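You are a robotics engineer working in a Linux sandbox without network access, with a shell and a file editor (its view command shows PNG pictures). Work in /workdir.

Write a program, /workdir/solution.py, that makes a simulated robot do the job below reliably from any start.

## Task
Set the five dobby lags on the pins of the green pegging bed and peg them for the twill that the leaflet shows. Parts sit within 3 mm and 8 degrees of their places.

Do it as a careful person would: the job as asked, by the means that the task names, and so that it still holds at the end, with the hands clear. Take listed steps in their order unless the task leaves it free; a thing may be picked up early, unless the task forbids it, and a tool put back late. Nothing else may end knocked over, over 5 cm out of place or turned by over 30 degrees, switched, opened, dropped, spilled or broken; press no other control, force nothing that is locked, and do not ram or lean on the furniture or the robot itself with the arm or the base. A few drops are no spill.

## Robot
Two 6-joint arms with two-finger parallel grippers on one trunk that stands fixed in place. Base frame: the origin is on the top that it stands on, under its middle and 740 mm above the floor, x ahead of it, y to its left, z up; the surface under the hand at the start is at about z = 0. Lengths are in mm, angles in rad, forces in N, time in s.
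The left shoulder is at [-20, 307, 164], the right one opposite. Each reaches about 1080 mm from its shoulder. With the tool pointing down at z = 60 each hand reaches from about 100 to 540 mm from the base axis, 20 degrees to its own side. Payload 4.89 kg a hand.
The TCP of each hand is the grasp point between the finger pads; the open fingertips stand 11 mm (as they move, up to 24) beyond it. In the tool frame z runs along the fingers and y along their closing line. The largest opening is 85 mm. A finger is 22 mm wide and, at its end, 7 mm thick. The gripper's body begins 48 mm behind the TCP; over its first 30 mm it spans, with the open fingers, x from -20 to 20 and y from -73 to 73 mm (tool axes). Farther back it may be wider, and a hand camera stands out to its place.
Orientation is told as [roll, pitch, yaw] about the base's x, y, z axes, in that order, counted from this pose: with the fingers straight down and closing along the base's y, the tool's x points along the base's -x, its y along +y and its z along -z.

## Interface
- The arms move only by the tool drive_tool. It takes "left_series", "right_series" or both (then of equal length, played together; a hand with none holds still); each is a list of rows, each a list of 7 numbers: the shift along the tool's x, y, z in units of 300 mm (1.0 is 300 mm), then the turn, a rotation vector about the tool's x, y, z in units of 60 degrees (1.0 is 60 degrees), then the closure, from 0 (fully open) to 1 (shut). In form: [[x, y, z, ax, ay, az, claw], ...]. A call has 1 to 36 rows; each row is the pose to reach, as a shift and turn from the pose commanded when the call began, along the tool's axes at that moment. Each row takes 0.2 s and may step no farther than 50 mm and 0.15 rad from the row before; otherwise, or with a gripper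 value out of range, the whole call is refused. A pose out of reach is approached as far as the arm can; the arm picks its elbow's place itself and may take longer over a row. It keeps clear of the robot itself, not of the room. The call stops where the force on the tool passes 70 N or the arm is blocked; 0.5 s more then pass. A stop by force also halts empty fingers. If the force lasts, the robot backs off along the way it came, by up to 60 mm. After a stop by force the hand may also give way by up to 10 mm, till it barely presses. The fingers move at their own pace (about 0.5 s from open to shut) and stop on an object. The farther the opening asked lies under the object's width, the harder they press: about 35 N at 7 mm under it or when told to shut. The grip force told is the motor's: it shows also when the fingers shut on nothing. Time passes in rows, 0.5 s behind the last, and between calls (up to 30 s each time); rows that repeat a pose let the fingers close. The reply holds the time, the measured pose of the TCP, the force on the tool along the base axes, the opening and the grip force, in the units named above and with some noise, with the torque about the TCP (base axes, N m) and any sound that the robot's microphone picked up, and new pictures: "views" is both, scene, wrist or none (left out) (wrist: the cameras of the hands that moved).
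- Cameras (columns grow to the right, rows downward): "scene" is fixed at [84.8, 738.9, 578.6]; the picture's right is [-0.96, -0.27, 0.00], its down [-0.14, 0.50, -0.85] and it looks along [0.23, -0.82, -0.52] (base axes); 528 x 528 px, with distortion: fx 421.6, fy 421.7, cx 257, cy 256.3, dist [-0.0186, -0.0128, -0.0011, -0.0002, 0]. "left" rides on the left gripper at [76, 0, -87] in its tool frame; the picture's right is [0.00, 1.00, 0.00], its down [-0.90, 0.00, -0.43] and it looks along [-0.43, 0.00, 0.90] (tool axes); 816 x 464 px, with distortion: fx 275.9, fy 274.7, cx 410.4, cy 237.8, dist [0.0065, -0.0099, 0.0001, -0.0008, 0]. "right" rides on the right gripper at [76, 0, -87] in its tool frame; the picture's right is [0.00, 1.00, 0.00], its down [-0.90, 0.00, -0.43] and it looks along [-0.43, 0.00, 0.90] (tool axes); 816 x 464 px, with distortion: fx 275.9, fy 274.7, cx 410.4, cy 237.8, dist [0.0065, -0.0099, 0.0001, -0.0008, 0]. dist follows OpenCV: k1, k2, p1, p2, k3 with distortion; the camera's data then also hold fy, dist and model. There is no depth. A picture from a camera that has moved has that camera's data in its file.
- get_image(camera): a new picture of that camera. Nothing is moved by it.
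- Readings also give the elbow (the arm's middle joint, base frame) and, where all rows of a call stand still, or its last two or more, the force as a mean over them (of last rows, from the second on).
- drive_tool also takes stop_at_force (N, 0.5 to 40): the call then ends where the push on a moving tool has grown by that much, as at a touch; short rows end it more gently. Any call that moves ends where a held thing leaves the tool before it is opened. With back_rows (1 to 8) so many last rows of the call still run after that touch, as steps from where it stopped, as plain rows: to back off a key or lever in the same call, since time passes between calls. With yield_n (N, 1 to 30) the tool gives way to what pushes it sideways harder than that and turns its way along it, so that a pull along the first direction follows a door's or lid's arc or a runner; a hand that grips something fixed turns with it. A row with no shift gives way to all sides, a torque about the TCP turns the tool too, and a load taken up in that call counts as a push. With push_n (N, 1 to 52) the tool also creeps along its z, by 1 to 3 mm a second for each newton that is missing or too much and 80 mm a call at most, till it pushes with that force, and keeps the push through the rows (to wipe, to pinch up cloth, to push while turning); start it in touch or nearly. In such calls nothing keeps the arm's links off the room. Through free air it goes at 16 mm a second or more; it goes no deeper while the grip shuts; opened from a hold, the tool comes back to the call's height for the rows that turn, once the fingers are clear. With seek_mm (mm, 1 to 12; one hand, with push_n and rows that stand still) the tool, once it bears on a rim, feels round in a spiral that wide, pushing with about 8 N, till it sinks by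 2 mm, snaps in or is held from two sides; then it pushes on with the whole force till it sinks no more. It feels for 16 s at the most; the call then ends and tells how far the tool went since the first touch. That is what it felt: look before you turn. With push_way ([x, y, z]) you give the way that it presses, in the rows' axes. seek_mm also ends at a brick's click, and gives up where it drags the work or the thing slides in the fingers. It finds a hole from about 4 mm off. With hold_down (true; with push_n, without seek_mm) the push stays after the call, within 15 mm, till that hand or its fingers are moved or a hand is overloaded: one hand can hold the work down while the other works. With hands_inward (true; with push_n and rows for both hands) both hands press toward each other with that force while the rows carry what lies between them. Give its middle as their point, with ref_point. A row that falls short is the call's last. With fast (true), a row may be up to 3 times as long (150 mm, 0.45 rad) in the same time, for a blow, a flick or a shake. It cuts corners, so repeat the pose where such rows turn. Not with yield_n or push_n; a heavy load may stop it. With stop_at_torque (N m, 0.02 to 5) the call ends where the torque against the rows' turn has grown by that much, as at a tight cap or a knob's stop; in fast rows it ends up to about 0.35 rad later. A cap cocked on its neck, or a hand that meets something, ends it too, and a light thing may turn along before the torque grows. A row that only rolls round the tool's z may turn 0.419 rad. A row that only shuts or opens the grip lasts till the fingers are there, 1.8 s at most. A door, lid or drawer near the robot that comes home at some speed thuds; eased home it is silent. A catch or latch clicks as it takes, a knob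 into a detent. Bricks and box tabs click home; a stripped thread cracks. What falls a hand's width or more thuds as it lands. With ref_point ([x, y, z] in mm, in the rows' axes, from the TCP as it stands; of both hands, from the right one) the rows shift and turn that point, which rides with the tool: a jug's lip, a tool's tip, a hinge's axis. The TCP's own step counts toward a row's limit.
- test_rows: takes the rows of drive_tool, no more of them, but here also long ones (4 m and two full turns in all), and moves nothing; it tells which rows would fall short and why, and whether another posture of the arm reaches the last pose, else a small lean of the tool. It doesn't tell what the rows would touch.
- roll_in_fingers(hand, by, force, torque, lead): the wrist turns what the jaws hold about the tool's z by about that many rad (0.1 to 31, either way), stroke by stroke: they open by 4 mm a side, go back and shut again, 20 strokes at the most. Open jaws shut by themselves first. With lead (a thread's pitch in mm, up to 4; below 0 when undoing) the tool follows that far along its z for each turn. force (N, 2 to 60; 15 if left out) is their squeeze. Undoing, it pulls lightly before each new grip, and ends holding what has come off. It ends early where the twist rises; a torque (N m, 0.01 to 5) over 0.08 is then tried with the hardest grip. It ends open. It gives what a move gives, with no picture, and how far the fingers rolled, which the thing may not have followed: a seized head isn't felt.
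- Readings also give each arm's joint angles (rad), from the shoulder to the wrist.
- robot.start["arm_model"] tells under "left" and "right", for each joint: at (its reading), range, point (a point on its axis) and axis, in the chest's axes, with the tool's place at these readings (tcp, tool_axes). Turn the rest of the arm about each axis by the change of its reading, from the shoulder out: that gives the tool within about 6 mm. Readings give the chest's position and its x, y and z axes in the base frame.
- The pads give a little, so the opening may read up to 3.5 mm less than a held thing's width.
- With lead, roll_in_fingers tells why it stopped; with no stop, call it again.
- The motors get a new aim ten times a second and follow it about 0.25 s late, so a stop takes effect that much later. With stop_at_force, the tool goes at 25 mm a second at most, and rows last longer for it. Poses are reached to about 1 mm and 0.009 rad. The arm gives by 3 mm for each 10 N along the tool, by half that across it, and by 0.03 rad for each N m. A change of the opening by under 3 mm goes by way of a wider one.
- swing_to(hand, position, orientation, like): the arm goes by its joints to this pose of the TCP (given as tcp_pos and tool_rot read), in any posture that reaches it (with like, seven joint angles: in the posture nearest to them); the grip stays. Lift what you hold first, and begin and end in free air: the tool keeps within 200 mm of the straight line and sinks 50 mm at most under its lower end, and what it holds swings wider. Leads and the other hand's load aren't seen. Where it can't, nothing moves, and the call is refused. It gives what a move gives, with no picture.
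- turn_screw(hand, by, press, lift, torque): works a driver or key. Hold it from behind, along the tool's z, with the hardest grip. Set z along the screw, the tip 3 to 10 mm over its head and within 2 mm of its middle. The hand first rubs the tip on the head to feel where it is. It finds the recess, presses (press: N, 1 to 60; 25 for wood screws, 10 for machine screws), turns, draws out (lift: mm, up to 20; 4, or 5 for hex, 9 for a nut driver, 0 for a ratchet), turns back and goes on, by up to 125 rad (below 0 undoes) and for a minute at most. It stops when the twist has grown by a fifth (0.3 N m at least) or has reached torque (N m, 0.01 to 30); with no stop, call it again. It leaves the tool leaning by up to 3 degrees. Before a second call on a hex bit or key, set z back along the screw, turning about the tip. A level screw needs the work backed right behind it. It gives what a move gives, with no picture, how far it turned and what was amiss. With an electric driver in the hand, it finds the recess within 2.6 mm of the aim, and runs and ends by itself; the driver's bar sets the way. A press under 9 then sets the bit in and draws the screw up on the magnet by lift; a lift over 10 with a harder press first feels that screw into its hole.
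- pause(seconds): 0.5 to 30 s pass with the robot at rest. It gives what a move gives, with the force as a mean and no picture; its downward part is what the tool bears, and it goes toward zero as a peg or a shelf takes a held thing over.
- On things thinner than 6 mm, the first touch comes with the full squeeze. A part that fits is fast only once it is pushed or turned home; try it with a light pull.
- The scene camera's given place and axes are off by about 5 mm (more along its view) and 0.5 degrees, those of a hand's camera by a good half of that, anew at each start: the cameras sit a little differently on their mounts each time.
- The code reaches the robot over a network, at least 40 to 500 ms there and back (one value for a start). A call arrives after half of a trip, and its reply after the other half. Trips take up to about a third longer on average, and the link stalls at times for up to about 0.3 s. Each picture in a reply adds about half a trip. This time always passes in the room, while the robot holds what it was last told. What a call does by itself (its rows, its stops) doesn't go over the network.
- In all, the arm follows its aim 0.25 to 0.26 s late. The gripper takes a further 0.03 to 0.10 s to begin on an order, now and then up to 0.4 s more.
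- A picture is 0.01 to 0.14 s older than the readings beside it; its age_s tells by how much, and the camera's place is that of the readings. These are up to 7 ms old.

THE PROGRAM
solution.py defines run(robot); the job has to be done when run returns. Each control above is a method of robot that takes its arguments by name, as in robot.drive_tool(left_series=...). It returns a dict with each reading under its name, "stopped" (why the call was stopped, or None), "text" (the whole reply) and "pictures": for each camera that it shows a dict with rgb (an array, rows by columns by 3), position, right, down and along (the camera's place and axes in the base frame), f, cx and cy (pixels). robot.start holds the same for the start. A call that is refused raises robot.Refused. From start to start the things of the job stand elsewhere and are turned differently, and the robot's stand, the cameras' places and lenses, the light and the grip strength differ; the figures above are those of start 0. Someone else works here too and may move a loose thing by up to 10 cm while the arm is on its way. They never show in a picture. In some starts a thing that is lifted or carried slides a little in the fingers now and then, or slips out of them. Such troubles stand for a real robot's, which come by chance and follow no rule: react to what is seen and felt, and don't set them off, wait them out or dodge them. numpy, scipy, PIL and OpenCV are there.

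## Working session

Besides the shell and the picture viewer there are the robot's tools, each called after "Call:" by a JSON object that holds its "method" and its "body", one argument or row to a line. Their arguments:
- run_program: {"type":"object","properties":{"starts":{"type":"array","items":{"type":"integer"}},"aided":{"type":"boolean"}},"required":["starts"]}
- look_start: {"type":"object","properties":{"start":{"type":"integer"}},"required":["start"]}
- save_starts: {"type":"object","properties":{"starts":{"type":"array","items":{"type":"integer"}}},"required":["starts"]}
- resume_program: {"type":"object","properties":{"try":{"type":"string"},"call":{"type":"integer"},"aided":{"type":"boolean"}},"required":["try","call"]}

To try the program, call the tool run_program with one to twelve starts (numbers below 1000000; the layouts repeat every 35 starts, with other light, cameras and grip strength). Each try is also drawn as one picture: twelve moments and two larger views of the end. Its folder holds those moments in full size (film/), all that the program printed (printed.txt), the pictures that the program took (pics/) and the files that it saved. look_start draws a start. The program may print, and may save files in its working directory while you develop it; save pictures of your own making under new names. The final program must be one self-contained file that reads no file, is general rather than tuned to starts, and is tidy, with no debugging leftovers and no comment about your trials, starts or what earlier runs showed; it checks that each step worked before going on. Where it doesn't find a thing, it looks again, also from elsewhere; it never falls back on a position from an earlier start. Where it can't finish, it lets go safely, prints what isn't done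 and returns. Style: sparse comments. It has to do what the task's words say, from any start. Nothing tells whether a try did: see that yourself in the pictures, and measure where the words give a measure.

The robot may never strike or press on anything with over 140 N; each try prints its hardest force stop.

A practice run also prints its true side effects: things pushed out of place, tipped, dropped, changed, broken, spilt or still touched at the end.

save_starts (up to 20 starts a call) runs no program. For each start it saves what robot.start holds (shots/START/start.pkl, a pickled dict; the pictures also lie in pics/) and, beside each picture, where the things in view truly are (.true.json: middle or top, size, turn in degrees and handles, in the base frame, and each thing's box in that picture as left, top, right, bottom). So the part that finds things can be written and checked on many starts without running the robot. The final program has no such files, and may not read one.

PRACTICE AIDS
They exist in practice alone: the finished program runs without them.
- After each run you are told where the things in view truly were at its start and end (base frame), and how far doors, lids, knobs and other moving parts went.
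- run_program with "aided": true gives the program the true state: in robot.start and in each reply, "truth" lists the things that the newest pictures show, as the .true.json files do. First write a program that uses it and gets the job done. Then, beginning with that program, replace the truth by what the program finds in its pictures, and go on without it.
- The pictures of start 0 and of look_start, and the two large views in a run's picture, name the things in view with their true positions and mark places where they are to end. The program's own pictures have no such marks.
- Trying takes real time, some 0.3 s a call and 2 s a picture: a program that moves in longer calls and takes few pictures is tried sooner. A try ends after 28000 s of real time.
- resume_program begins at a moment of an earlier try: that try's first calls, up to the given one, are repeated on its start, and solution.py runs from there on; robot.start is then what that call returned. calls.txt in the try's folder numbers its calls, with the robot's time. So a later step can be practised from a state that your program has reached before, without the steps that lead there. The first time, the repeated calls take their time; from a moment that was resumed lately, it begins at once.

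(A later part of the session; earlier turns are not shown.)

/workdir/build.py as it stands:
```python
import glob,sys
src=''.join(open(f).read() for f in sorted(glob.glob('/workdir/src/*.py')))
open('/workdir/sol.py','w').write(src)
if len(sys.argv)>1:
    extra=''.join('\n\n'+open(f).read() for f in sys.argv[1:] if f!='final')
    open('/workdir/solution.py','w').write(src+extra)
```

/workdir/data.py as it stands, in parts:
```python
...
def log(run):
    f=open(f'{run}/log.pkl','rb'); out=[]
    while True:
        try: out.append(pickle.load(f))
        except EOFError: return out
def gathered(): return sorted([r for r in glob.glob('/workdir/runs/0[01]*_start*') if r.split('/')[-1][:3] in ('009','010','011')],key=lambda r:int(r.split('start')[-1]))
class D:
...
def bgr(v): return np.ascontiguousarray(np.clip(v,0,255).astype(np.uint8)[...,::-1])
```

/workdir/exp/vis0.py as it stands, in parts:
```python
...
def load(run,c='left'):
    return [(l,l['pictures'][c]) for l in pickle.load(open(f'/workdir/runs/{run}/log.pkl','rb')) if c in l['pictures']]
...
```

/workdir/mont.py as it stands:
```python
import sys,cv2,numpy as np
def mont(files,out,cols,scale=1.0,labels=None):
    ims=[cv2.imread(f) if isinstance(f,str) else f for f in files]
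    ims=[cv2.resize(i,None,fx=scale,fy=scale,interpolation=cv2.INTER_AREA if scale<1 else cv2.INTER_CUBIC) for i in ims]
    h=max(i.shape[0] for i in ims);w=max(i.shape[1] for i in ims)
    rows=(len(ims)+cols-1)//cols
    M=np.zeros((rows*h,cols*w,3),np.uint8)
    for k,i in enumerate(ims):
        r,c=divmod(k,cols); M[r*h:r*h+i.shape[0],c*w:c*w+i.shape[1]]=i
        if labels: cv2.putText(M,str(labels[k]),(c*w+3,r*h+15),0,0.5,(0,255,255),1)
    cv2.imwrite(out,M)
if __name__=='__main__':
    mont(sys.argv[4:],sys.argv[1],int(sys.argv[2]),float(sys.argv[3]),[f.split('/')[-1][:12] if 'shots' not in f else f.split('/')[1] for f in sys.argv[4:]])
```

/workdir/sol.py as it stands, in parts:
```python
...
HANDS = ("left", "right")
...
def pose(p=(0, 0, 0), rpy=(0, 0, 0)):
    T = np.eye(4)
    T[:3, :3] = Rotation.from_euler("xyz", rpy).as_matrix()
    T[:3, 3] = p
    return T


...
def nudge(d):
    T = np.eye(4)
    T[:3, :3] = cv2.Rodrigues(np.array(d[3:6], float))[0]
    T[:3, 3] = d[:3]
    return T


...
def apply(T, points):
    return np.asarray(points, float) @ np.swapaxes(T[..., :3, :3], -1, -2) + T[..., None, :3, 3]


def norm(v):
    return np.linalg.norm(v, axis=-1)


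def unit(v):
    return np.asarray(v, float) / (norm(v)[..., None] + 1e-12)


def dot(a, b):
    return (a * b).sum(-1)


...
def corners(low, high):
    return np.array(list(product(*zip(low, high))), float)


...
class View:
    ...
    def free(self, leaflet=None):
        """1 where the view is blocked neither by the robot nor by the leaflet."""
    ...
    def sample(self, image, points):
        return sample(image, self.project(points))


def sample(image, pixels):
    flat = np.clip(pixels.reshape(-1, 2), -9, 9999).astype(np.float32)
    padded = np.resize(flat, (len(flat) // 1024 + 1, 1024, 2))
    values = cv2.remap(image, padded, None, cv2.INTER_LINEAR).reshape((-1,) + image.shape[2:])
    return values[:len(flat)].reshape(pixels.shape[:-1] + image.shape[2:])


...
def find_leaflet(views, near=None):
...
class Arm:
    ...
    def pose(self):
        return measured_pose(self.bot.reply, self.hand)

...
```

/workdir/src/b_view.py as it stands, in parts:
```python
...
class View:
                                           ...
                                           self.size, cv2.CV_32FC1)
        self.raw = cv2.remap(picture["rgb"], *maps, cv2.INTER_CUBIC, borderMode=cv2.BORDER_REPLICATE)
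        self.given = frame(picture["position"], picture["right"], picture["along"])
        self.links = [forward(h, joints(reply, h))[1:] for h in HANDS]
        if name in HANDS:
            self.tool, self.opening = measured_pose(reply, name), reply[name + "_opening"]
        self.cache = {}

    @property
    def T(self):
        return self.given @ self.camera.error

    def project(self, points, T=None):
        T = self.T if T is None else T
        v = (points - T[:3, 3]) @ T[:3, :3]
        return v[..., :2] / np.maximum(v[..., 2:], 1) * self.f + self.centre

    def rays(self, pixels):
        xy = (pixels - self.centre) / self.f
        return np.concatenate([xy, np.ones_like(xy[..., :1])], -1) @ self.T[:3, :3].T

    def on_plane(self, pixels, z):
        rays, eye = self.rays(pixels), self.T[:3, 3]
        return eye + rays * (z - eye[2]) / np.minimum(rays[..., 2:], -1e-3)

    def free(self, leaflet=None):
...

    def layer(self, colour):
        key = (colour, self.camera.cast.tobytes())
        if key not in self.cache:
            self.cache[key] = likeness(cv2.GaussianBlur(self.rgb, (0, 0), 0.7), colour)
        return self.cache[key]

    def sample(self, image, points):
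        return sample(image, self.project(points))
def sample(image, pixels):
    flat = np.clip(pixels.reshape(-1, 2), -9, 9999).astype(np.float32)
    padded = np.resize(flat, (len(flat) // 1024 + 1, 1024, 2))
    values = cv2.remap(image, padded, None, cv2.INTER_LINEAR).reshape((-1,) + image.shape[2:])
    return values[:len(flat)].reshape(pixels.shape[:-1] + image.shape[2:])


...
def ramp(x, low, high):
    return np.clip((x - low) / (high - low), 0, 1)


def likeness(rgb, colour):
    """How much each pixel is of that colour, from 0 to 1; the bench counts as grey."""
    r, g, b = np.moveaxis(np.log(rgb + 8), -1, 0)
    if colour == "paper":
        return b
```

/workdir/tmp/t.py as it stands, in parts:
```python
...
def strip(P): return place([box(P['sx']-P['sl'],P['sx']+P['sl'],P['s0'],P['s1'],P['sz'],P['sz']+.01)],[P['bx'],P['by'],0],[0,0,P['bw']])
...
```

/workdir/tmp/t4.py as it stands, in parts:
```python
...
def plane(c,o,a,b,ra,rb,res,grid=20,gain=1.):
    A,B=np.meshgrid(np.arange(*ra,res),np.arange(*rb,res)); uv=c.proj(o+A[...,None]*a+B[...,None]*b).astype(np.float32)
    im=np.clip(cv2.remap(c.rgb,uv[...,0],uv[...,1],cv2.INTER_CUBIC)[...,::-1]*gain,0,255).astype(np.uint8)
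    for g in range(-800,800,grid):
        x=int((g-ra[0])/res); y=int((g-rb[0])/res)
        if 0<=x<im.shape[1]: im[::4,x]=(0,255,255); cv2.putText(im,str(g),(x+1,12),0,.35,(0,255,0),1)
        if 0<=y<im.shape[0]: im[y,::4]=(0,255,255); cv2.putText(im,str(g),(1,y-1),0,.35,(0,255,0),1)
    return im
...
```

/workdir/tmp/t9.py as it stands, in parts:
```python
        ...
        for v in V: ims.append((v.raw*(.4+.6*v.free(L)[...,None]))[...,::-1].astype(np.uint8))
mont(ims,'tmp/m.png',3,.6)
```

```bash
cd /workdir; cat > tmp/t10.py <<'E'
from data import *
import matplotlib; matplotlib.use('Agg'); import matplotlib.pyplot as plt
E
python3 -c "import matplotlib" 2>&1; cat > tmp/t10.py <<'E'
import sys; sys.path.insert(0,'.')
from data import *
def cast(views,L):
    px=[]
    for v in views:
        P=np.array(list(product(np.arange(L[0,3]-520,L[0,3]+150,12),np.arange(L[1,3]-580,L[1,3]+580,12),[0.])))
        px.append(v.sample(v.raw,P)[v.sample(v.free(L),P)>.99])
    px=np.log(np.vstack(px)+8.); c=px-px[:,1:2]
    m=np.median(c,0)
    for r in(.15,.08,.08): m=np.median(c[norm(c-m)<r],0)
    return m,np.median(px[:,1])
S={k:[] for k in('table','wood','blue','red','rack','green','brass')}
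for run in gathered():
    d=D(run); L,_=find_leaflet(d.start)
    if len(d.lags)>5: print([t['centre'] for t in d.lags])
    for h in HANDS:
        m,g=cast([v for v in d.survey if v.name==h],L); d.cams[h].cast=np.exp(m).astype(np.float32); print(d.n,h,m.round(2),round(np.exp(g)),end=' | ')
    print()
    TT=lambda t:pose((*t['centre'][:2],0),(0,0,np.radians(t['yaw'])))
    pts={'wood':np.vstack([apply(TT(t),[(x,0,t['centre'][2]+8) for x in range(-84,85,28)]) for t in d.lags]),
     'green':apply(TT(d.bed),list(product(range(-80,81,20),range(-70,101,20),[16]))),'brass':apply(TT(d.bed),[(x,-97.8,16.5) for x in range(-84,85,28)])}
    for c in('blue','red'): pts[c]=np.array([np.array(t['centre'])+(0,0,6*(t['tilt']==0)) for t in d.pegs if c in t['name']])
    pts['rack']=np.vstack([apply(TT(t),list(product(range(-70,71,14),range(-100,101,10),[15]))) for t in d.rack+[t for t in d.things if 'board' in t['name']][:0]] or [np.zeros((0,3))])
    pts['table']=np.array(list(product(np.arange(L[0,3]+40,L[0,3]+150,30),np.arange(L[1,3]-600,L[1,3]-250,30),[0.])))
    for v in d.survey+d.calib+[v for t,V in d.close for v in V]:
        im=cv2.GaussianBlur(v.rgb,(0,0),.7)
        for k,P in pts.items():
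            if len(P):
                ok=v.sample(v.free(L),P)>.99; S[k].append(v.sample(im,P)[ok])
pickle.dump(S,open('tmp/S.pkl','wb'))
img=np.full((700,1000,3),255,np.uint8); col=dict(table=(128,128,128),wood=(0,140,255),blue=(255,0,0),red=(0,0,255),rack=(200,150,150),green=(0,140,0),brass=(0,200,200))
xy=lambda u,v:(int(400+u*330),int(280-v*300))
for a in np.arange(-1.2,1.81,.2): cv2.line(img,xy(a,-2),xy(a,2),(230,230,230)); cv2.line(img,xy(-2,a),xy(2,a),(230,230,230)); cv2.putText(img,'%.1f'%a,(xy(a,0)[0],690),0,.4,0); cv2.putText(img,'%.1f'%a,(0,xy(0,a)[1]),0,.4,0)
for k in('rack','green','table','brass','wood','blue','red'):
    p=np.log(np.vstack(S[k])+8); u,v=p[:,0]-p[:,1],p[:,2]-p[:,1]
    for a,b in list(zip(u,v))[::max(1,len(u)//4000)]: cv2.circle(img,xy(a,b),1,col[k],-1)
    print(k,len(u),np.percentile(u,[2,50,98]).round(2),np.percentile(v,[2,50,98]).round(2),np.exp(np.percentile(p[:,1],[2,50,98])).round())
cv2.imwrite('tmp/m.png',img)
E
python3 tmp/t10.py
```

```text
Traceback (most recent call last):
  File "<string>", line 1, in <module>
    import matplotlib
ModuleNotFoundError: No module named 'matplotlib'
0 left [ 0.09  0.   -0.14] 99 | 0 right [ 0.06  0.   -0.15] 85 | 
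1 left [-0.02  0.   -0.01] 120 | 1 right [ 0.02  0.   -0.05] 112 | 
5 left [-0.03  0.   -0.03] 109 | 5 right [-0.03  0.   -0.04] 100 | 
6 left [ 0.01  0.   -0.09] 96 | 6 right [ 0.05  0.   -0.12] 103 | 
8 left [ 0.02  0.   -0.09] 99 | 8 right [ 0.    0.   -0.08] 93 | 
11 left [ 0.02  0.   -0.12] 86 | 11 right [ 0.04  0.   -0.14] 98 | 
12 left [ 0.11  0.   -0.16] 88 | 12 right [ 0.02  0.   -0.11] 108 | 
18 left [ 0.    0.   -0.12] 97 | 18 right [ 0.01  0.   -0.13] 109 | 
19 left [-0.03  0.   -0.07] 125 | 19 right [-0.01  0.   -0.07] 115 | 
25 left [-0.04  0.   -0.06] 108 | 25 right [ 0.    0.   -0.07] 99 | 
28 left [-0.01  0.   -0.03] 105 | 28 right [ 0.01  0.   -0.06] 105 | 
30 left [ 0.05  0.   -0.09] 107 | 30 right [ 0.01  0.   -0.09] 104 | 
34 left [ 0.03  0.   -0.1 ] 104 | 34 right [ 0.02  0.   -0.09] 104 | 
rack 11224 [-0.12 -0.09 -0.05] [0.09 0.14 0.2 ] [ 42.  78. 123.]
green 16952 [-0.21 -0.15 -0.07] [-0.07 -0.04  0.02] [ 57.  79. 112.]
table 2366 [-0.02  0.    0.03] [-0.05 -0.02  0.02] [ 70. 105. 141.]
brass 1640 [-0.01  0.2   0.24] [-0.63 -0.53 -0.16] [ 60. 101. 253.]
wood 3597 [0.17 0.24 0.29] [-0.36 -0.29 -0.17] [ 77. 120. 172.]
blue 1090 [-0.54 -0.41 -0.2 ] [0.29 0.46 0.52] [ 59.  94. 144.]
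red 199 [0.46 0.86 1.14] [-0.11 -0.03  0.03] [41. 55. 85.]
```

View /workdir/tmp/m.png

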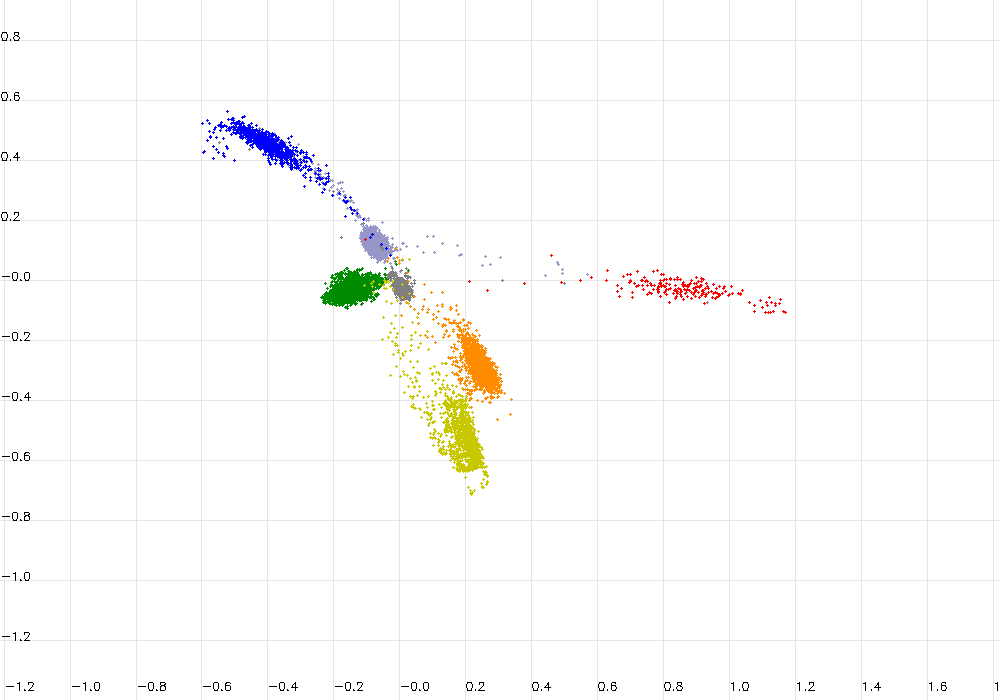

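```bash
cd /workdir; python3 - <<'E'
p='src/b_view.py'; s=open(p).read()
s=s[:s.index('def likeness(')]+'''def likeness(rgb, colour):
    """How much each pixel is of that colour, from 0 to 1; the bench counts as grey."""
    r, g, b = np.moveaxis(np.log(rgb + 8), -1, 0)
    warm, purple = r - b, r + b - 2 * g
    return {
        "paper": lambda: b,
        "light": lambda: (r + g) / 2,
        "blue": lambda: ramp(-warm, 0.33, 0.63),
        "red": lambda: ramp(purple, 0.2, 0.5) * ramp(warm, 0.1, 0.3),
        "wood": lambda: ramp(warm, 0.2, 0.42) * ramp(purple, 0.4, 0.2),
        "brass": lambda: ramp(warm, 0.05, 0.45) * ramp(purple, 0.4, 0.2),
        "green": lambda: ramp(-purple, 0.05, 0.13) * ramp(warm, 0.25, 0.1),
        "slate": lambda: ramp(-warm, 0.04, 0.16) * ramp(purple, -0.1, -0.03),
    }[colour]()


def balance(views, area):
    """Finds each camera's colour cast from the bench."""
    points = area.grid(12, 0)
    for camera in {v.camera for v in views}:
        rgb = [v.sample(v.raw, points)[v.sample(v.free(area.leaflet), points) > 0.99]
               for v in views if v.camera is camera]
        tint = np.log(np.vstack(rgb) + 8.0)
        tint -= tint[:, 1:2]
        middle = np.median(tint, 0)
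        for radius in (0.15, 0.08, 0.08):
            middle = np.median(tint[norm(tint - middle) < radius], 0)
        camera.cast = np.exp(middle).astype(np.float32)


class Area:
    """A part of the bench, to be seen from above."""

    def __init__(self, leaflet, low, high):
        self.leaflet, self.low, self.high = leaflet, np.array(low, float), np.array(high, float)

    def around(self, point, reach):
        return Area(self.leaflet, point[:2] - reach, point[:2] + reach)

    def holds(self, points):
        return ((points[..., :2] > self.low) & (points[..., :2] < self.high)).all(-1)

    def grid(self, step, z):
        x, y = np.meshgrid(*(np.arange(a, b, step) for a, b in zip(self.low, self.high)), indexing="ij")
        return np.stack([x, y, np.full_like(x, z)], -1)

    def fuse(self, views, colour, step, z, treat=lambda seen: seen):
        """The views' mean of a colour on the plane at height z, and how well each place is seen."""
        points = self.grid(step, z)
        total = weight = np.zeros(points.shape[:2], np.float32)
        for view in views:
            pixels, steep = view.project(points), unit(view.T[:3, 3] - points)[..., 2]
            w = (sample(view.free(self.leaflet), pixels) * steep ** 4).astype(np.float32)
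            total, weight = total + w * treat(sample(view.layer(colour), pixels)), weight + w
        return total / (weight + 0.01), weight

    def match(self, step, z, reach, yaws, *terms):
        """The best place for a pattern; each term is a fused picture and its weights over x and y."""
        span = np.arange(-(reach // step), reach // step + 1) * step
        x, y = np.meshgrid(span, span, indexing="ij")
        best = (-np.inf, None)
        for yaw in yaws:
            c, s = np.cos(yaw), np.sin(yaw)
            score = sum(cv2.filter2D(image, -1, np.float32(weights(c * x + s * y, c * y - s * x)),
                                     borderType=cv2.BORDER_CONSTANT) for image, weights in terms)
            if score.max() > best[0]:
                cell = np.unravel_index(score.argmax(), score.shape)
                best = (score.max(), pose((*(self.low + step * np.array(cell)), z), (0, 0, yaw)))
        return best


def patch(x, y, half_x, half_y):
    return ramp(np.maximum(np.abs(x) - half_x, np.abs(y) - half_y), 1.5, -1.5)


def mean_over(weights):
    return weights / weights.sum()


def dark_spots(light, step):
    """How much darker than their surroundings spots of a hole's size are."""
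    return cv2.GaussianBlur(light, (0, 0), 5 / step) - cv2.GaussianBlur(light, (0, 0), 2 / step)


# ---------------------------------------------------------------- fitting shapes to pictures

COLOUR_AXES = dict(wood=(1, 0, -1), brass=(1, 0, -1), blue=(-1, 0, 1), red=(1, -1, 0), green=(-1, 2, -1))


@dataclass
class Marks:
    """Points of a shape, where a view shows them, and the direction in which that is known."""
    view: View
    points: np.ndarray
    pixels: np.ndarray
    normals: np.ndarray
    sought: int

    def misses(self, T, camera=None):
        return dot(self.view.project(apply(T, self.points), camera) - self.pixels, self.normals)


def outline(view, T, parts, step):
    """Points along the outline of convex parts, with their outward normals in the picture."""
    flat = [view.project(apply(T, part)).astype(np.float32) for part in parts]
    hulls = [cv2.convexHull(pixels, returnPoints=False).ravel() for pixels in flat]
    points, normals = [], []
    for k, (part, pixels, i) in enumerate(zip(parts, flat, hulls)):
        j = np.roll(i, -1)
        lengths = np.minimum(norm(pixels[j] - pixels[i]), 900)
        ends = np.cumsum(lengths)
        along = np.arange(step / 2, ends[-1], step)
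        e = np.searchsorted(ends, along)
        share = ((ends[e] - along) / lengths[e])[:, None]
        found = part[i[e]] * share + part[j[e]] * (1 - share)
        keep = np.ones(len(found), bool)
        for m in set(range(len(parts))) - {k}:
            keep &= np.array([cv2.pointPolygonTest(flat[m][hulls[m]], tuple(p), True) < -1.5
                              for p in view.project(apply(T, found))], bool)
        points.append(found[keep])
        normals.append((unit(pixels[j[e]] - pixels[i[e]])[:, ::-1] * (1, -1))[keep])
    return np.vstack(points), np.vstack(normals)


def edges(view, T, parts, colour, reach, step, free=None):
    """Where the colour ends near the shape's outline, to a part of a pixel."""
    points, normals = outline(view, T, parts, step)
    pixels = view.project(apply(T, points))
    free = view.free() if free is None else free
    seen = np.minimum(sample(free, pixels - 2 * normals), sample(free, pixels + 2 * normals)) > 0.99
    points, normals, pixels = points[seen], normals[seen], pixels[seen]
    offsets = np.arange(-reach - 3, reach + 3.1, 0.5)
    lines = pixels[:, None] + offsets[:, None] * normals[:, None]
    like = sample(view.layer(colour), lines)
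    drops = np.lib.stride_tricks.sliding_window_view(like, 13, 1) @ (np.sign(np.arange(6, -7, -1)) / 6)
    k = (drops - 0.1 * np.abs(offsets[6:-6]) / reach).argmax(1)
    rows = np.arange(len(k))
    tint = sample(view.rgb, lines[rows[:, None], k[:, None] + np.arange(1, 12)]) @ COLOUR_AXES[colour]
    inner, outer = tint[:, :2].mean(1, keepdims=True), tint[:, -2:].mean(1, keepdims=True)
    cover = np.clip((tint - outer) / np.maximum(inner - outer, 1), -0.1, 1.1).sum(1)
    pixels = pixels + normals * (offsets[k + 6] + (cover - 5.5) / 2)[:, None]
    good = (drops[rows, k] > 0.35) & ((inner - outer)[:, 0] > 3) & (sample(free, pixels + 2 * normals) > 0.99)
    return Marks(view, points[good], pixels[good], normals[good], len(points))


def holes(view, T, centres, gate, free=None):
    """Where the dark holes are seen that lie near the centres on the shape's x-y plane."""
    span = np.arange(-gate - 9, gate + 9.1, 0.5)
    square = np.stack([*np.meshgrid(span, span, indexing="ij"), np.zeros((len(span),) * 2)], -1)
    free = view.free() if free is None else free
    rim = corners((-5, -5, 0), (5, 5, 0))
    seen = [c for c in centres if view.sample(free, apply(T, c + rim)).min() > 0.99]
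    points, pixels = [], []
    for centre in seen:
        dark = dark_spots(view.sample(view.layer("light"), apply(T, centre + square)), 0.5)
        inner = dark[18:-18, 18:-18] - 0.002 * norm(square[18:-18, 18:-18])
        i, j = np.add(np.unravel_index(inner.argmax(), inner.shape), 18)
        near = np.s_[i - 7:i + 8, j - 7:j + 8]
        weights = np.maximum(dark[near] - 0.6 * dark[i, j], 0)
        if dark[i, j] > 0.09 and weights[1:-1, 1:-1].sum() > 0.9 * weights.sum():
            points.append(centre)
            pixels.append(view.project(apply(T, [centre + np.tensordot(mean_over(weights), square[near])]))[0])
    return Marks(view, np.repeat(np.reshape(points, (-1, 3)), 2, 0), np.repeat(np.reshape(pixels, (-1, 2)), 2, 0),
                 np.tile(np.eye(2), (len(points), 1)), 2 * len(seen))


def adjust(misses, x, spread, scale):
    """Robust least squares for x, which is believed to lie within about spread of zero."""
    spread = np.asarray(spread, float)
    loose = np.flatnonzero(spread)
    steps = np.diag(spread)[loose]
    for _ in range(4):
        r = misses(x)
        J = np.stack([misses(x + 1e-3 * step) - r for step in steps], 1) / 1e-3
        weighted = J.T / (1 + (r / scale) ** 2)
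        x = x - np.linalg.solve(weighted @ J + np.eye(len(loose)), weighted @ r + x[loose] / spread[loose]) @ steps
    return x


def refine(T, find, reaches, spread):
    """Moves a shape onto the marks that find(pose, reach) gives; tells what share of them then fits."""
    x = np.zeros(6)
    for reach in reaches:
        marks = find(T @ nudge(x), reach)
        x = adjust(lambda x: np.concatenate([m.misses(T @ nudge(x)) for m in marks]), x, spread, reach / 4)
    T = T @ nudge(x)
    return T, sum((np.abs(m.misses(T)) < 1.2).sum() for m in marks) / (sum(m.sought for m in marks) + 3)
'''
s=s.replace('''    flat = np.clip(pixels.reshape(-1, 2), -9, 9999).astype(np.float32)
    padded = np.resize(flat, (len(flat) // 1024 + 1, 1024, 2))
''','''    flat = np.clip(pixels.reshape(-1, 2), -9, 9999).astype(np.float32)
    padded = np.resize(flat, (len(flat) // 256 + 1, 256, 2))
''')
s=s.replace('''    @property
    def rgb(self):
        return self.raw / self.camera.cast

    def layer(self, colour):
        key = (colour, self.camera.cast.tobytes())
        if key not in self.cache:
            self.cache[key] = likeness(cv2.GaussianBlur(self.rgb, (0, 0), 0.7), colour)
        return self.cache[key]
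''','''    def layer(self, colour):
        key = (colour, self.camera.cast.tobytes())
        if key not in self.cache:
            self.cache[key] = self.raw / self.camera.cast if colour == "rgb" else likeness(
                cv2.GaussianBlur(self.layer("rgb"), (0, 0), 0.7), colour)
        return self.cache[key]
''').replace("sample(view.rgb,","sample(view.layer(\"rgb\"),")
open(p,'w').write(s)
E
cat > src/d_bed.py <<'E'


# ---------------------------------------------------------------- the bed
# Its frame lies on the bench, with x along the lags and the numbered strip toward -y.

ROWS, HOLES = 5, 8
BED_TOP = 16
ROW_Y = -68.5 + 40 * np.arange(ROWS)
HOLE_X = 28 * (np.arange(HOLES) - 3.5)
STRIP = [corners((-105, -105.44, 16.5), (105, -90.21, 16.5))]
BED = [corners((-121, -108.5, 1), (121, 110, 15.5))]
PINS = np.array(list(product(HOLE_X[[0, -1]], ROW_Y, [BED_TOP])))


def bed_area(leaflet):
    x, y = leaflet[:2, 3]
    return Area(leaflet, (x - 600, y - 640), (x + 215, y + 640))


def fit_bed(views, bed, reaches, spread=(10, 10, 0, 0, 0, 0.05)):
    return refine(bed, lambda T, reach: [edges(v, T, STRIP, "brass", reach, 4) for v in views], reaches, spread)


def find_bed(views, area):
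    green, wood = (area.fuse(views, colour, 4, BED_TOP)[0] for colour in ("green", "wood"))
    score, bed = area.match(
        4, 0, 196, np.radians(np.arange(0, 360, 3)),
        (green, lambda x, y: mean_over(patch(x, y, 120, 108)) - mean_over(patch(x, y, 142, 130) - patch(x, y, 126, 114))),
        (wood, lambda x, y: 0.6 * mean_over(patch(x, y + 98, 103, 6)) - 0.3 * mean_over(patch(x, y + 85, 103, 3))))
    bed, fits = fit_bed(views, bed, (8, 4, 3))
    return bed if score > 0.6 and fits > 0.15 else None


def calibrate(views, bed):
    """Finds the bed and the errors of the cameras on their mounts together, from the strip."""
    cameras = list(dict.fromkeys(v.camera for v in views))
    before = [camera.error for camera in cameras]
    spread = (10, 10, 0, 0, 0, 0.05) + (2, 2, 2, 0.005, 0.005, 0.005) * len(cameras)
    x = np.zeros(len(spread))

    def errors(x):
        return {c: error @ nudge(d) for c, error, d in zip(cameras, before, x[6:].reshape(-1, 6))}

    def misses(x):
        T, error = bed @ nudge(x[:6]), errors(x)
        return np.concatenate([m.misses(T, m.view.given @ error[m.view.camera]) for m in marks])

    for reach in (12, 8, 4, 2, 2):
        marks = [edges(v, bed @ nudge(x[:6]), STRIP, "brass", reach, 3) for v in views]
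        x = adjust(misses, x, spread, reach / 4)
        for camera, error in errors(x).items():
            camera.error = error
    return bed @ nudge(x[:6]), (np.abs(misses(x)) < 1).sum() / (sum(m.sought for m in marks) + 1)
E
python3 build.py; cat > tmp/t11.py <<'E'
import sys,time; sys.path.insert(0,'.')
from data import *
out={}; ims=[]
for run in gathered():
    d=D(run); L,_=find_leaflet(d.start); A=bed_area(L); balance(d.survey,A); t=time.time()
    B=find_bed(d.survey,A); t1=time.time()-t
    f=lambda B:np.r_[B[:2,3]-d.bed['centre'][:2],(np.degrees(np.arctan2(B[1,0],B[0,0]))-d.bed['yaw']+180)%360-180].round(2)
    res=[]
    for h in HANDS:
        Bh,fit=calibrate([v for v in d.calib if v.name==h],B); res.append(Bh); e=d.cams[h].error
        print(d.n,h,f(Bh),round(fit,2),e[:3,3].round(2),(Rotation.from_matrix(e[:3,:3]).as_rotvec()*1e3).round(1),end=' | ')
    print('diff',(np.linalg.inv(res[0])@res[1])[:2,3].round(2),round(t1,1),round(time.time()-t-t1,1))
    for c in d.cams.values(): c.error=np.eye(4)
    B,fit=calibrate(d.calib+d.survey,B); L,_=find_leaflet(d.leaf+d.survey,L)
    out[d.n]=(L,B,{h:(c.error,c.cast) for h,c in d.cams.items()})
    if d.n in(0,11,18,30):
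        F=lambda c:A.fuse(d.survey,c,2,16)[0]
        ims.append(bgr(255*np.stack([F('red')+F('wood')*.8,F('green')*.7+F('wood')*.5+F('slate')*.2,F('blue')+F('slate')*.25],-1)[::-1,::-1]))
        ims.append(bgr(np.repeat(np.exp(F('light'))[::-1,::-1,None],3,2)*1.3))
pickle.dump(out,open('tmp/cal.pkl','wb')); mont(ims,'tmp/m.png',2,1)
E
python3 tmp/t11.py
```

```text
0 left [-1.11 -1.19 -0.67] 0.99 [ 1.26  1.36 -1.76] [-0.4  3.2  6.1] | 0 right [-1.11 -0.56 -0.44] 0.99 [-1.4   3.32 -4.41] [-3.9 -3.6  2.1] | diff [-0.62 -0.01] 5.0 1.4
1 left [0.07 0.52 0.3 ] 1.0 [-1.63  1.76  8.15] [-0.7 -1.7  4.9] | 1 right [-0.08  0.43  0.45] 0.99 [-0.97 -0.61  3.68] [ 1.2  4.8 -2.5] | diff [0.16 0.09] 4.9 0.9
5 left [-0.5  -0.57  0.01] 0.99 [ 1.01  0.17 -6.03] [3.2 5.2 3. ] | 5 right [-0.63 -0.45  0.11] 1.0 [-3.77 -1.62 -3.75] [ 2.4  1.4 -1.5] | diff [-0.12 -0.13] 5.1 0.9
6 left [-0.67  0.69  0.17] 0.99 [ 0.63 -3.44  0.1 ] [ 4.1 -2.7 -0.2] | 6 right [-0.57  0.73  0.51] 0.95 [-0.23  1.47 -1.23] [-0.2 -0.6 -2.2] | diff [-0.05  0.1 ] 5.0 0.9
8 left [-0.93  0.05  0.14] 1.0 [ 0.15  0.78 -1.05] [ 3.3 -0.8 -0.1] | 8 right [-0.66 -0.58 -0.1 ] 1.0 [ 0.02  1.53 -5.66] [ 2.8  4.7 -0.9] | diff [0.64 0.23] 4.9 0.9
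11 left [0.61 0.67 0.16] 1.0 [-0.82  0.46 -2.14] [ 6.6  3.4 -4.4] | 11 right [-0.43  0.72 -0.34] 0.98 [-0.56  1.05 -6.39] [4.8 0.  0.6] | diff [ 1.04 -0.1 ] 4.6 0.8
12 left [ 0.86 -0.13  0.11] 0.99 [-1.28 -3.34  2.21] [ 4.  -8.1  2.2] | 12 right [ 0.65 -0.42  0.14] 0.97 [0.8  2.24 1.74] [-1.6 -4.5  3.3] | diff [-0.23 -0.27] 4.7 1.0
18 left [-1.05 -0.22 -0.5 ] 0.99 [ 0.55 -1.55  1.75] [-5.  -1.   6.2] | 18 right [-0.86  0.52 -0.13] 0.95 [-4.13  2.53  0.02] [0.3 2.7 1.2] | diff [-0.75  0.11] 4.8 0.9
19 left [-0.27 -0.93  0.54] 0.94 [ 0.44  1.56 -5.5 ] [-5.3  1.7  4.2] | 19 right [ 0.36 -0.9   0.14] 0.93 [ 1.84 -1.05  2.17] [-3.4 -3.1  8.1] | diff [0.63 0.02] 4.7 0.9
25 left [-0.8   0.11 -0.14] 0.98 [ 0.37 -2.    1.7 ] [ 0.8 -1.9 -2.5] | 25 right [-0.8  -0.56 -0.2 ] 0.96 [1.52 1.23 2.73] [ 2.8 -3.3 -3.3] | diff [0.67 0.  ] 4.6 0.9
28 left [-1.51 -1.53 -0.59] 0.99 [ 0.1  -0.94 -4.19] [-1.6 -3.1  3.9] | 28 right [-1.34 -2.45 -0.48] 0.94 [0.08 1.23 1.38] [ 6.3 -6.6 -1.5] | diff [0.92 0.17] 5.0 0.9
30 left [-1.1  -0.47 -0.03] 1.0 [2.16 2.49 0.66] [ 0.5 -3.3  0.5] | 30 right [-0.94 -0.81 -0.21] 0.98 [ 0.11 -1.81  2.37] [-1.9  1.2  7.4] | diff [0.34 0.16] 4.7 0.9
34 left [-0.2  -0.26 -0.02] 1.0 [-1.15  3.54  0.15] [-2.1  1.7 -5.7] | 34 right [-0.54 -0.48 -0.01] 0.98 [ -0.34  -0.56 -10.75] [2.8 2.5 2.9] | diff [-0.34 -0.23] 5.3 1.3
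```

View /workdir/tmp/m.png

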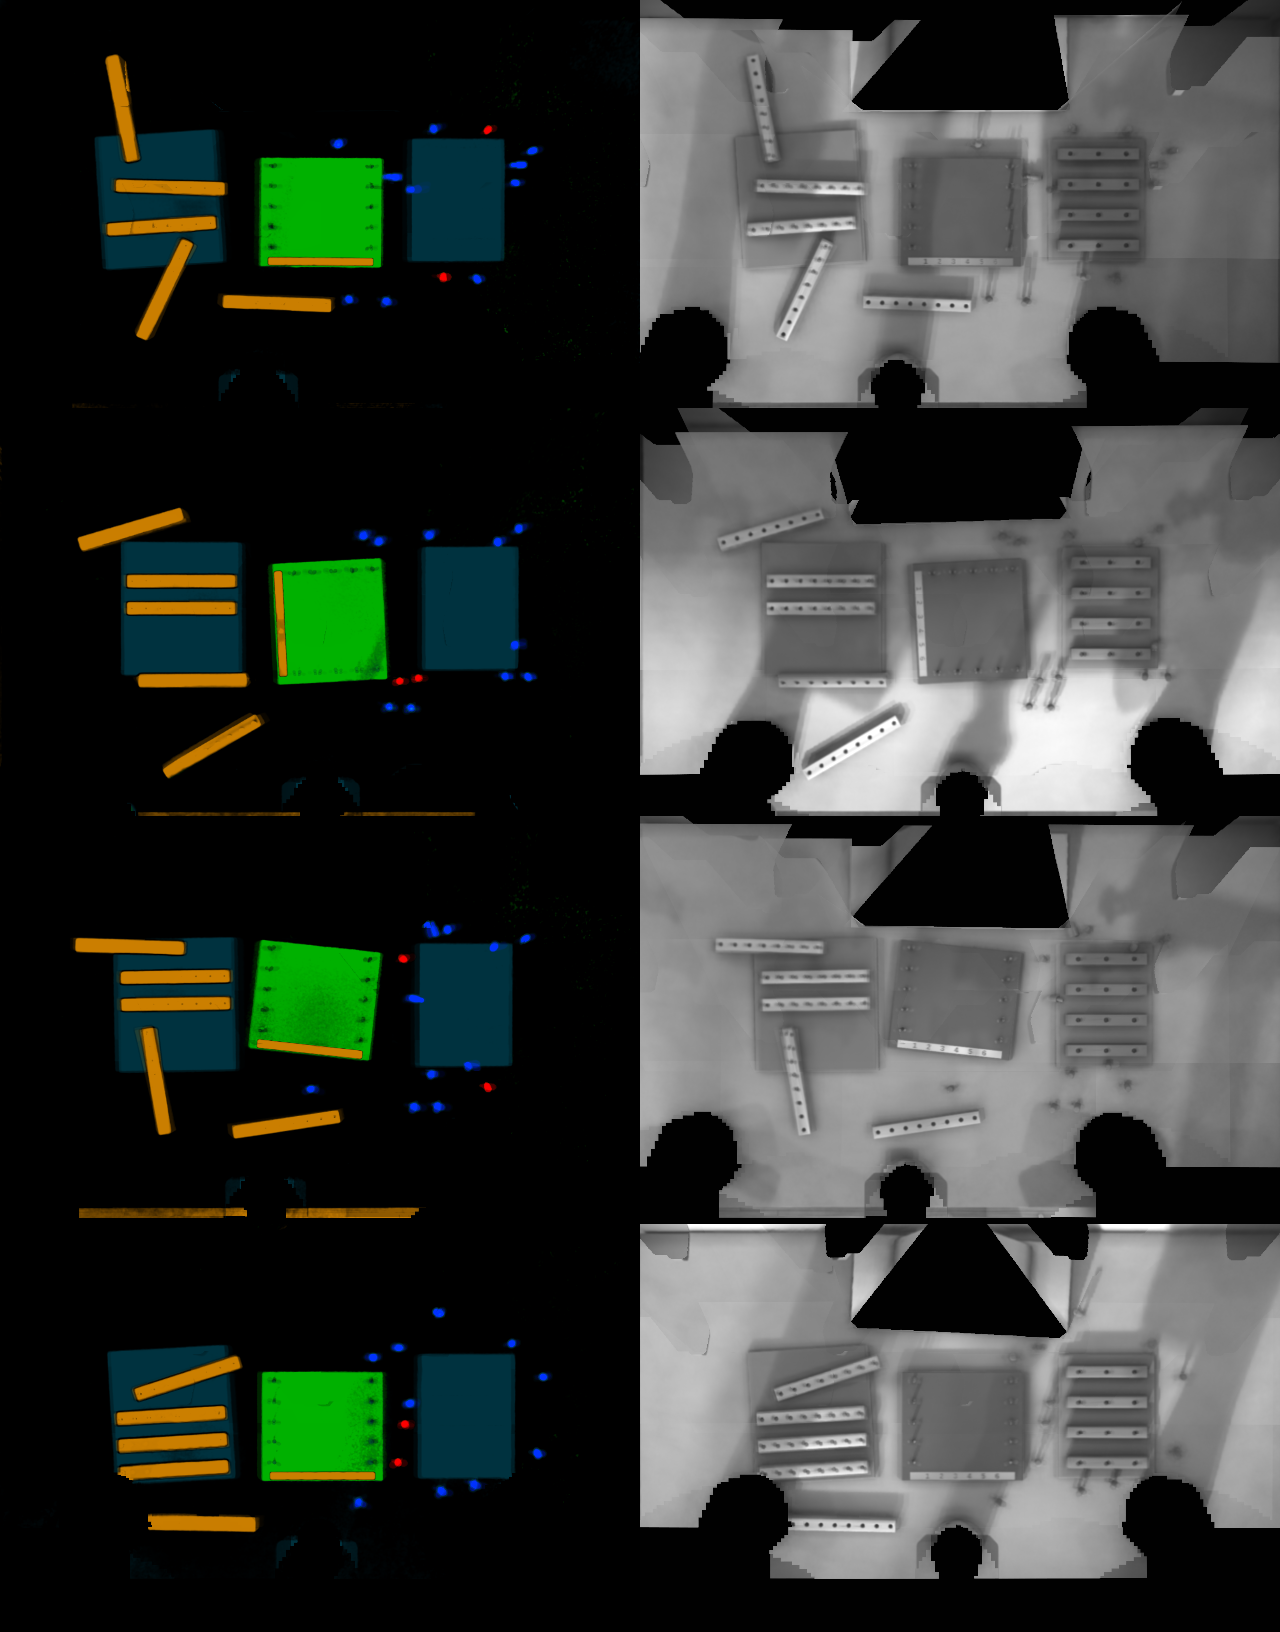

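```bash
cd /workdir; cat > tmp/t12.py <<'E'
import sys,time; sys.path.insert(0,'.')
from data import *
cal=pickle.load(open('tmp/cal.pkl','rb'))
for run in gathered():
    d=D(run); L,B,C=cal[d.n]
    for h in HANDS: d.cams[h].error,d.cams[h].cast=C[h]
    M=[edges(v,B,STRIP,'brass',3,3) for v in d.calib+d.survey]
    print(d.n,'joint rms',[round(float(np.sqrt(np.mean(m.misses(B)**2))),2) for m in M if len(m.points)>9][:14])
    for mode,sp in(('perarm',[0,0,0,0,0,0]),('+z,size',[0,0,0,1,1,1]),('+intr',[.01,3,3,1,1,1])):
      o=[]
      for h in HANDS:
        MM=[m for m in M if m.view.name==h and len(m.points)>9]
        def mis(x):
            r=[]
            for m in MM:
                P=m.points+np.sign(m.points-(0,-98,0))*(x[16],x[17],0)+(0,0,x[15])
                px=m.view.project(apply(B@nudge(x[:6]),P),m.view.T@nudge(x[6:12])); px=(px-m.view.centre)*(1+x[12])+m.view.centre+x[13:15]
                r.append(dot(px-m.pixels,m.normals)*3)
            return np.concatenate(r)
        x=adjust(mis,np.zeros(18),[10,10,0,0,0,.05,4,4,8,.01,.01,.01]+sp,1.5); o.append(x); rms=np.sqrt(np.mean(mis(x)**2))/3
        print('   ',mode if h=='left' else '','%.2f'%rms,x[12:].round(3)[np.array(sp)>0],end='')
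      print(' diff',((o[0]-o[1])[[0,1,5]]*(1,1,57.3)).round(2))
E
python3 tmp/t12.py 2>&1 | head -36
```

```text
0 joint rms [0.43, 0.43, 0.18, 0.22, 0.2, 0.47, 0.32, 0.25, 0.3, 0.32, 0.19, 0.26, 0.18, 0.39]
    perarm 0.34 []     0.27 [] diff [ 0.27  0.02 -0.02]
    +z,size 0.33 [-0.001  0.296  0.016]     0.24 [ 0.238 -0.381  0.052] diff [ 0.22  0.04 -0.02]
    +intr 0.32 [ 0.002 -0.372  0.299 -0.245  0.447  0.027]     0.23 [ 0.004 -0.805 -0.113 -0.107 -0.091  0.069] diff [ 0.28  0.04 -0.03]
1 joint rms [0.22, 0.24, 0.32, 0.19, 0.23, 0.36, 0.15, 0.41, 0.23, 0.12, 0.38, 0.36, 0.76, 0.55]
    perarm 0.36 []     0.34 [] diff [-0.33 -0.07 -0.02]
    +z,size 0.27 [-1.209  0.922  0.172]     0.30 [-1.178  0.633  0.107] diff [-0.47 -0.08  0.05]
    +intr 0.26 [ 0.005 -0.206 -0.646 -0.797  0.96   0.175]     0.29 [ 0.003 -0.548 -0.559 -1.415  0.764  0.117] diff [-0.34 -0.02 -0.01]
5 joint rms [0.31, 0.24, 0.25, 0.32, 0.26, 0.35, 0.34, 0.31, 0.29, 0.26, 0.26, 0.26, 0.28]
    perarm 0.27 []     0.31 [] diff [ 0.   -0.01  0.02]
    +z,size 0.16 [0.315 0.455 0.149]     0.22 [-0.606  0.489  0.186] diff [-0.16 -0.35 -0.01]
    +intr 0.15 [ 0.013  0.072  2.021 -0.082  0.605  0.172]     0.21 [ 0.004 -0.107  0.631 -0.769  0.602  0.189] diff [ 0.27 -0.44 -0.1 ]
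6 joint rms [0.27, 0.17, 0.25, 0.17, 0.24, 0.58, 0.48, 0.48, 0.42, 0.2, 0.27, 0.67, 0.51, 0.95]
    perarm 0.29 []     0.46 [] diff [-0.49 -0.05  0.05]
    +z,size 0.28 [0.296 0.177 0.011]     0.40 [-0.69   0.262  0.167] diff [-0.47 -0.15  0.07]
    +intr 0.26 [ 0.006 -0.049 -0.643 -0.121  0.513  0.03 ]     0.39 [ 0.    -0.41  -0.874 -0.736  0.32   0.163] diff [-0.37 -0.12 -0.01]
8 joint rms [0.5, 0.37, 0.37, 0.44, 0.61, 0.41, 0.34, 0.36, 0.29, 0.27, 0.27, 0.28, 0.21, 0.31]
    perarm 0.42 []     0.26 [] diff [-0.32 -0.22  0.07]
    +z,size 0.25 [-0.397  0.625  0.242]     0.20 [-0.454  0.132  0.131] diff [-0.25 -0.25  0.03]
    +intr 0.25 [ 0.005 -0.009 -0.201 -0.664  0.837  0.259]     0.19 [-0.    -0.739 -1.073 -0.565  0.17   0.126] diff [-0.11 -0.25 -0.03]
11 joint rms [0.22, 0.34, 0.24, 0.22, 0.27, 0.26, 0.27, 0.43, 0.41, 0.24, 0.36, 0.25, 0.66, 0.55]
    perarm 0.31 []     0.37 [] diff [-0.51  0.11  0.2 ]
    +z,size 0.28 [-1.026  0.826  0.026]     0.35 [-0.928  0.715  0.038] diff [-0.58  0.08  0.28]
    +intr 0.25 [ 0.    -1.202  0.215 -0.445  0.477  0.   ]     0.34 [ 0.009 -0.479  0.774 -1.529  0.857  0.052] diff [-0.4   0.14  0.22]
12 joint rms [0.24, 0.49, 0.66, 0.4, 0.49, 0.38, 0.18, 0.19, 0.67, 0.47, 0.37, 0.24, 0.51, 0.89]
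    perarm 0.45 []     0.43 [] diff [ 0.13  0.25 -0.07]
    +z,size 0.38 [-0.926  0.568  0.192]     0.39 [-1.497  0.846  0.111] diff [ 0.23  0.23 -0.01]
    +intr 0.34 [ 0.013 -1.069 -0.921 -1.36   1.285  0.255]     0.37 [ 0.011  0.499  2.54  -2.741  1.322  0.147] diff [0.29 0.14 0.03]
18 joint rms [0.3, 0.24, 0.49, 0.29, 0.42, 0.55, 0.4, 0.38, 0.24, 0.24, 0.27, 0.68, 0.35, 0.49]
    perarm 0.38 []     0.41 [] diff [ 0.04 -0.06  0.03]
    +z,size 0.28 [-0.148  0.495  0.18 ]     0.35 [-1.161  0.599  0.161] diff [ 0.19 -0.16  0.05]
    +intr 0.25 [ 1.000e-03 -1.035e+00 -1.279e+00 -3.950e-01  6.110e-01  1.880e-01]     0.34 [-0.003 -0.79  -1.112 -0.872  0.365  0.142] diff [ 0.03 -0.11  0.04]
19 joint rms [0.19, 0.17, 1.0, 0.13, 0.29, 0.19, 0.45, 0.3, 0.92, 0.23, 0.24, 0.26, 0.39, 0.41]
    perarm 0.36 []     0.42 [] diff [-0.3  -0.03  0.17]
    +z,size 0.36 [-1.046  0.574  0.014]     0.41 [-0.312  0.28   0.068] diff [-0.27  0.03  0.17]
    +intr 0.36 [ 0.002  0.656 -0.16  -1.249  0.816  0.032]     0.40 [ 0.01  -0.023  0.704 -1.274  1.086  0.127] diff [-0.23 -0.01  0.11]
```

```bash
cd /workdir; cat > tmp/t13.py <<'E'
import sys,time; sys.path.insert(0,'.')
from data import *
cal=pickle.load(open('tmp/cal.pkl','rb')); ims=[];lab=[]
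for run in gathered():
    d=D(run); L,B,C=cal[d.n]
    if d.n not in(12,19,8): continue
    for h in HANDS: d.cams[h].error,d.cams[h].cast=C[h]
    for k,v in enumerate(d.calib):
        m=edges(v,B,STRIP,'brass',3,3); r=m.misses(B)
        if np.sqrt(np.mean(r**2))>.44:
            x,y=np.meshgrid(np.arange(-112,112,.25),np.arange(-84,-112,-.25)); im=bgr(v.sample(v.layer('rgb'),apply(B,np.stack([x,y,0*x+16.5],-1).reshape(-1,3))).reshape(*x.shape,3)*1.2)
            g=np.full((80,im.shape[1],3),255,np.uint8); cv2.line(g,(0,40),(999,40),(200,200,200))
            for p,e in zip(m.points,r): cv2.circle(g,(int((p[0]+112)*4),int(40+e*25)),1,(0,0,255) if p[1]>-90.3 else (255,0,0) if p[1]<-105.4 else (0,150,0),-1)
            ims.append(np.vstack([im,g])); lab.append(f'{d.n} {v.name} {k}')
mont(ims[:12],'tmp/m.png',2,1,lab)
E
python3 tmp/t13.py
```

```text
(no output)
```

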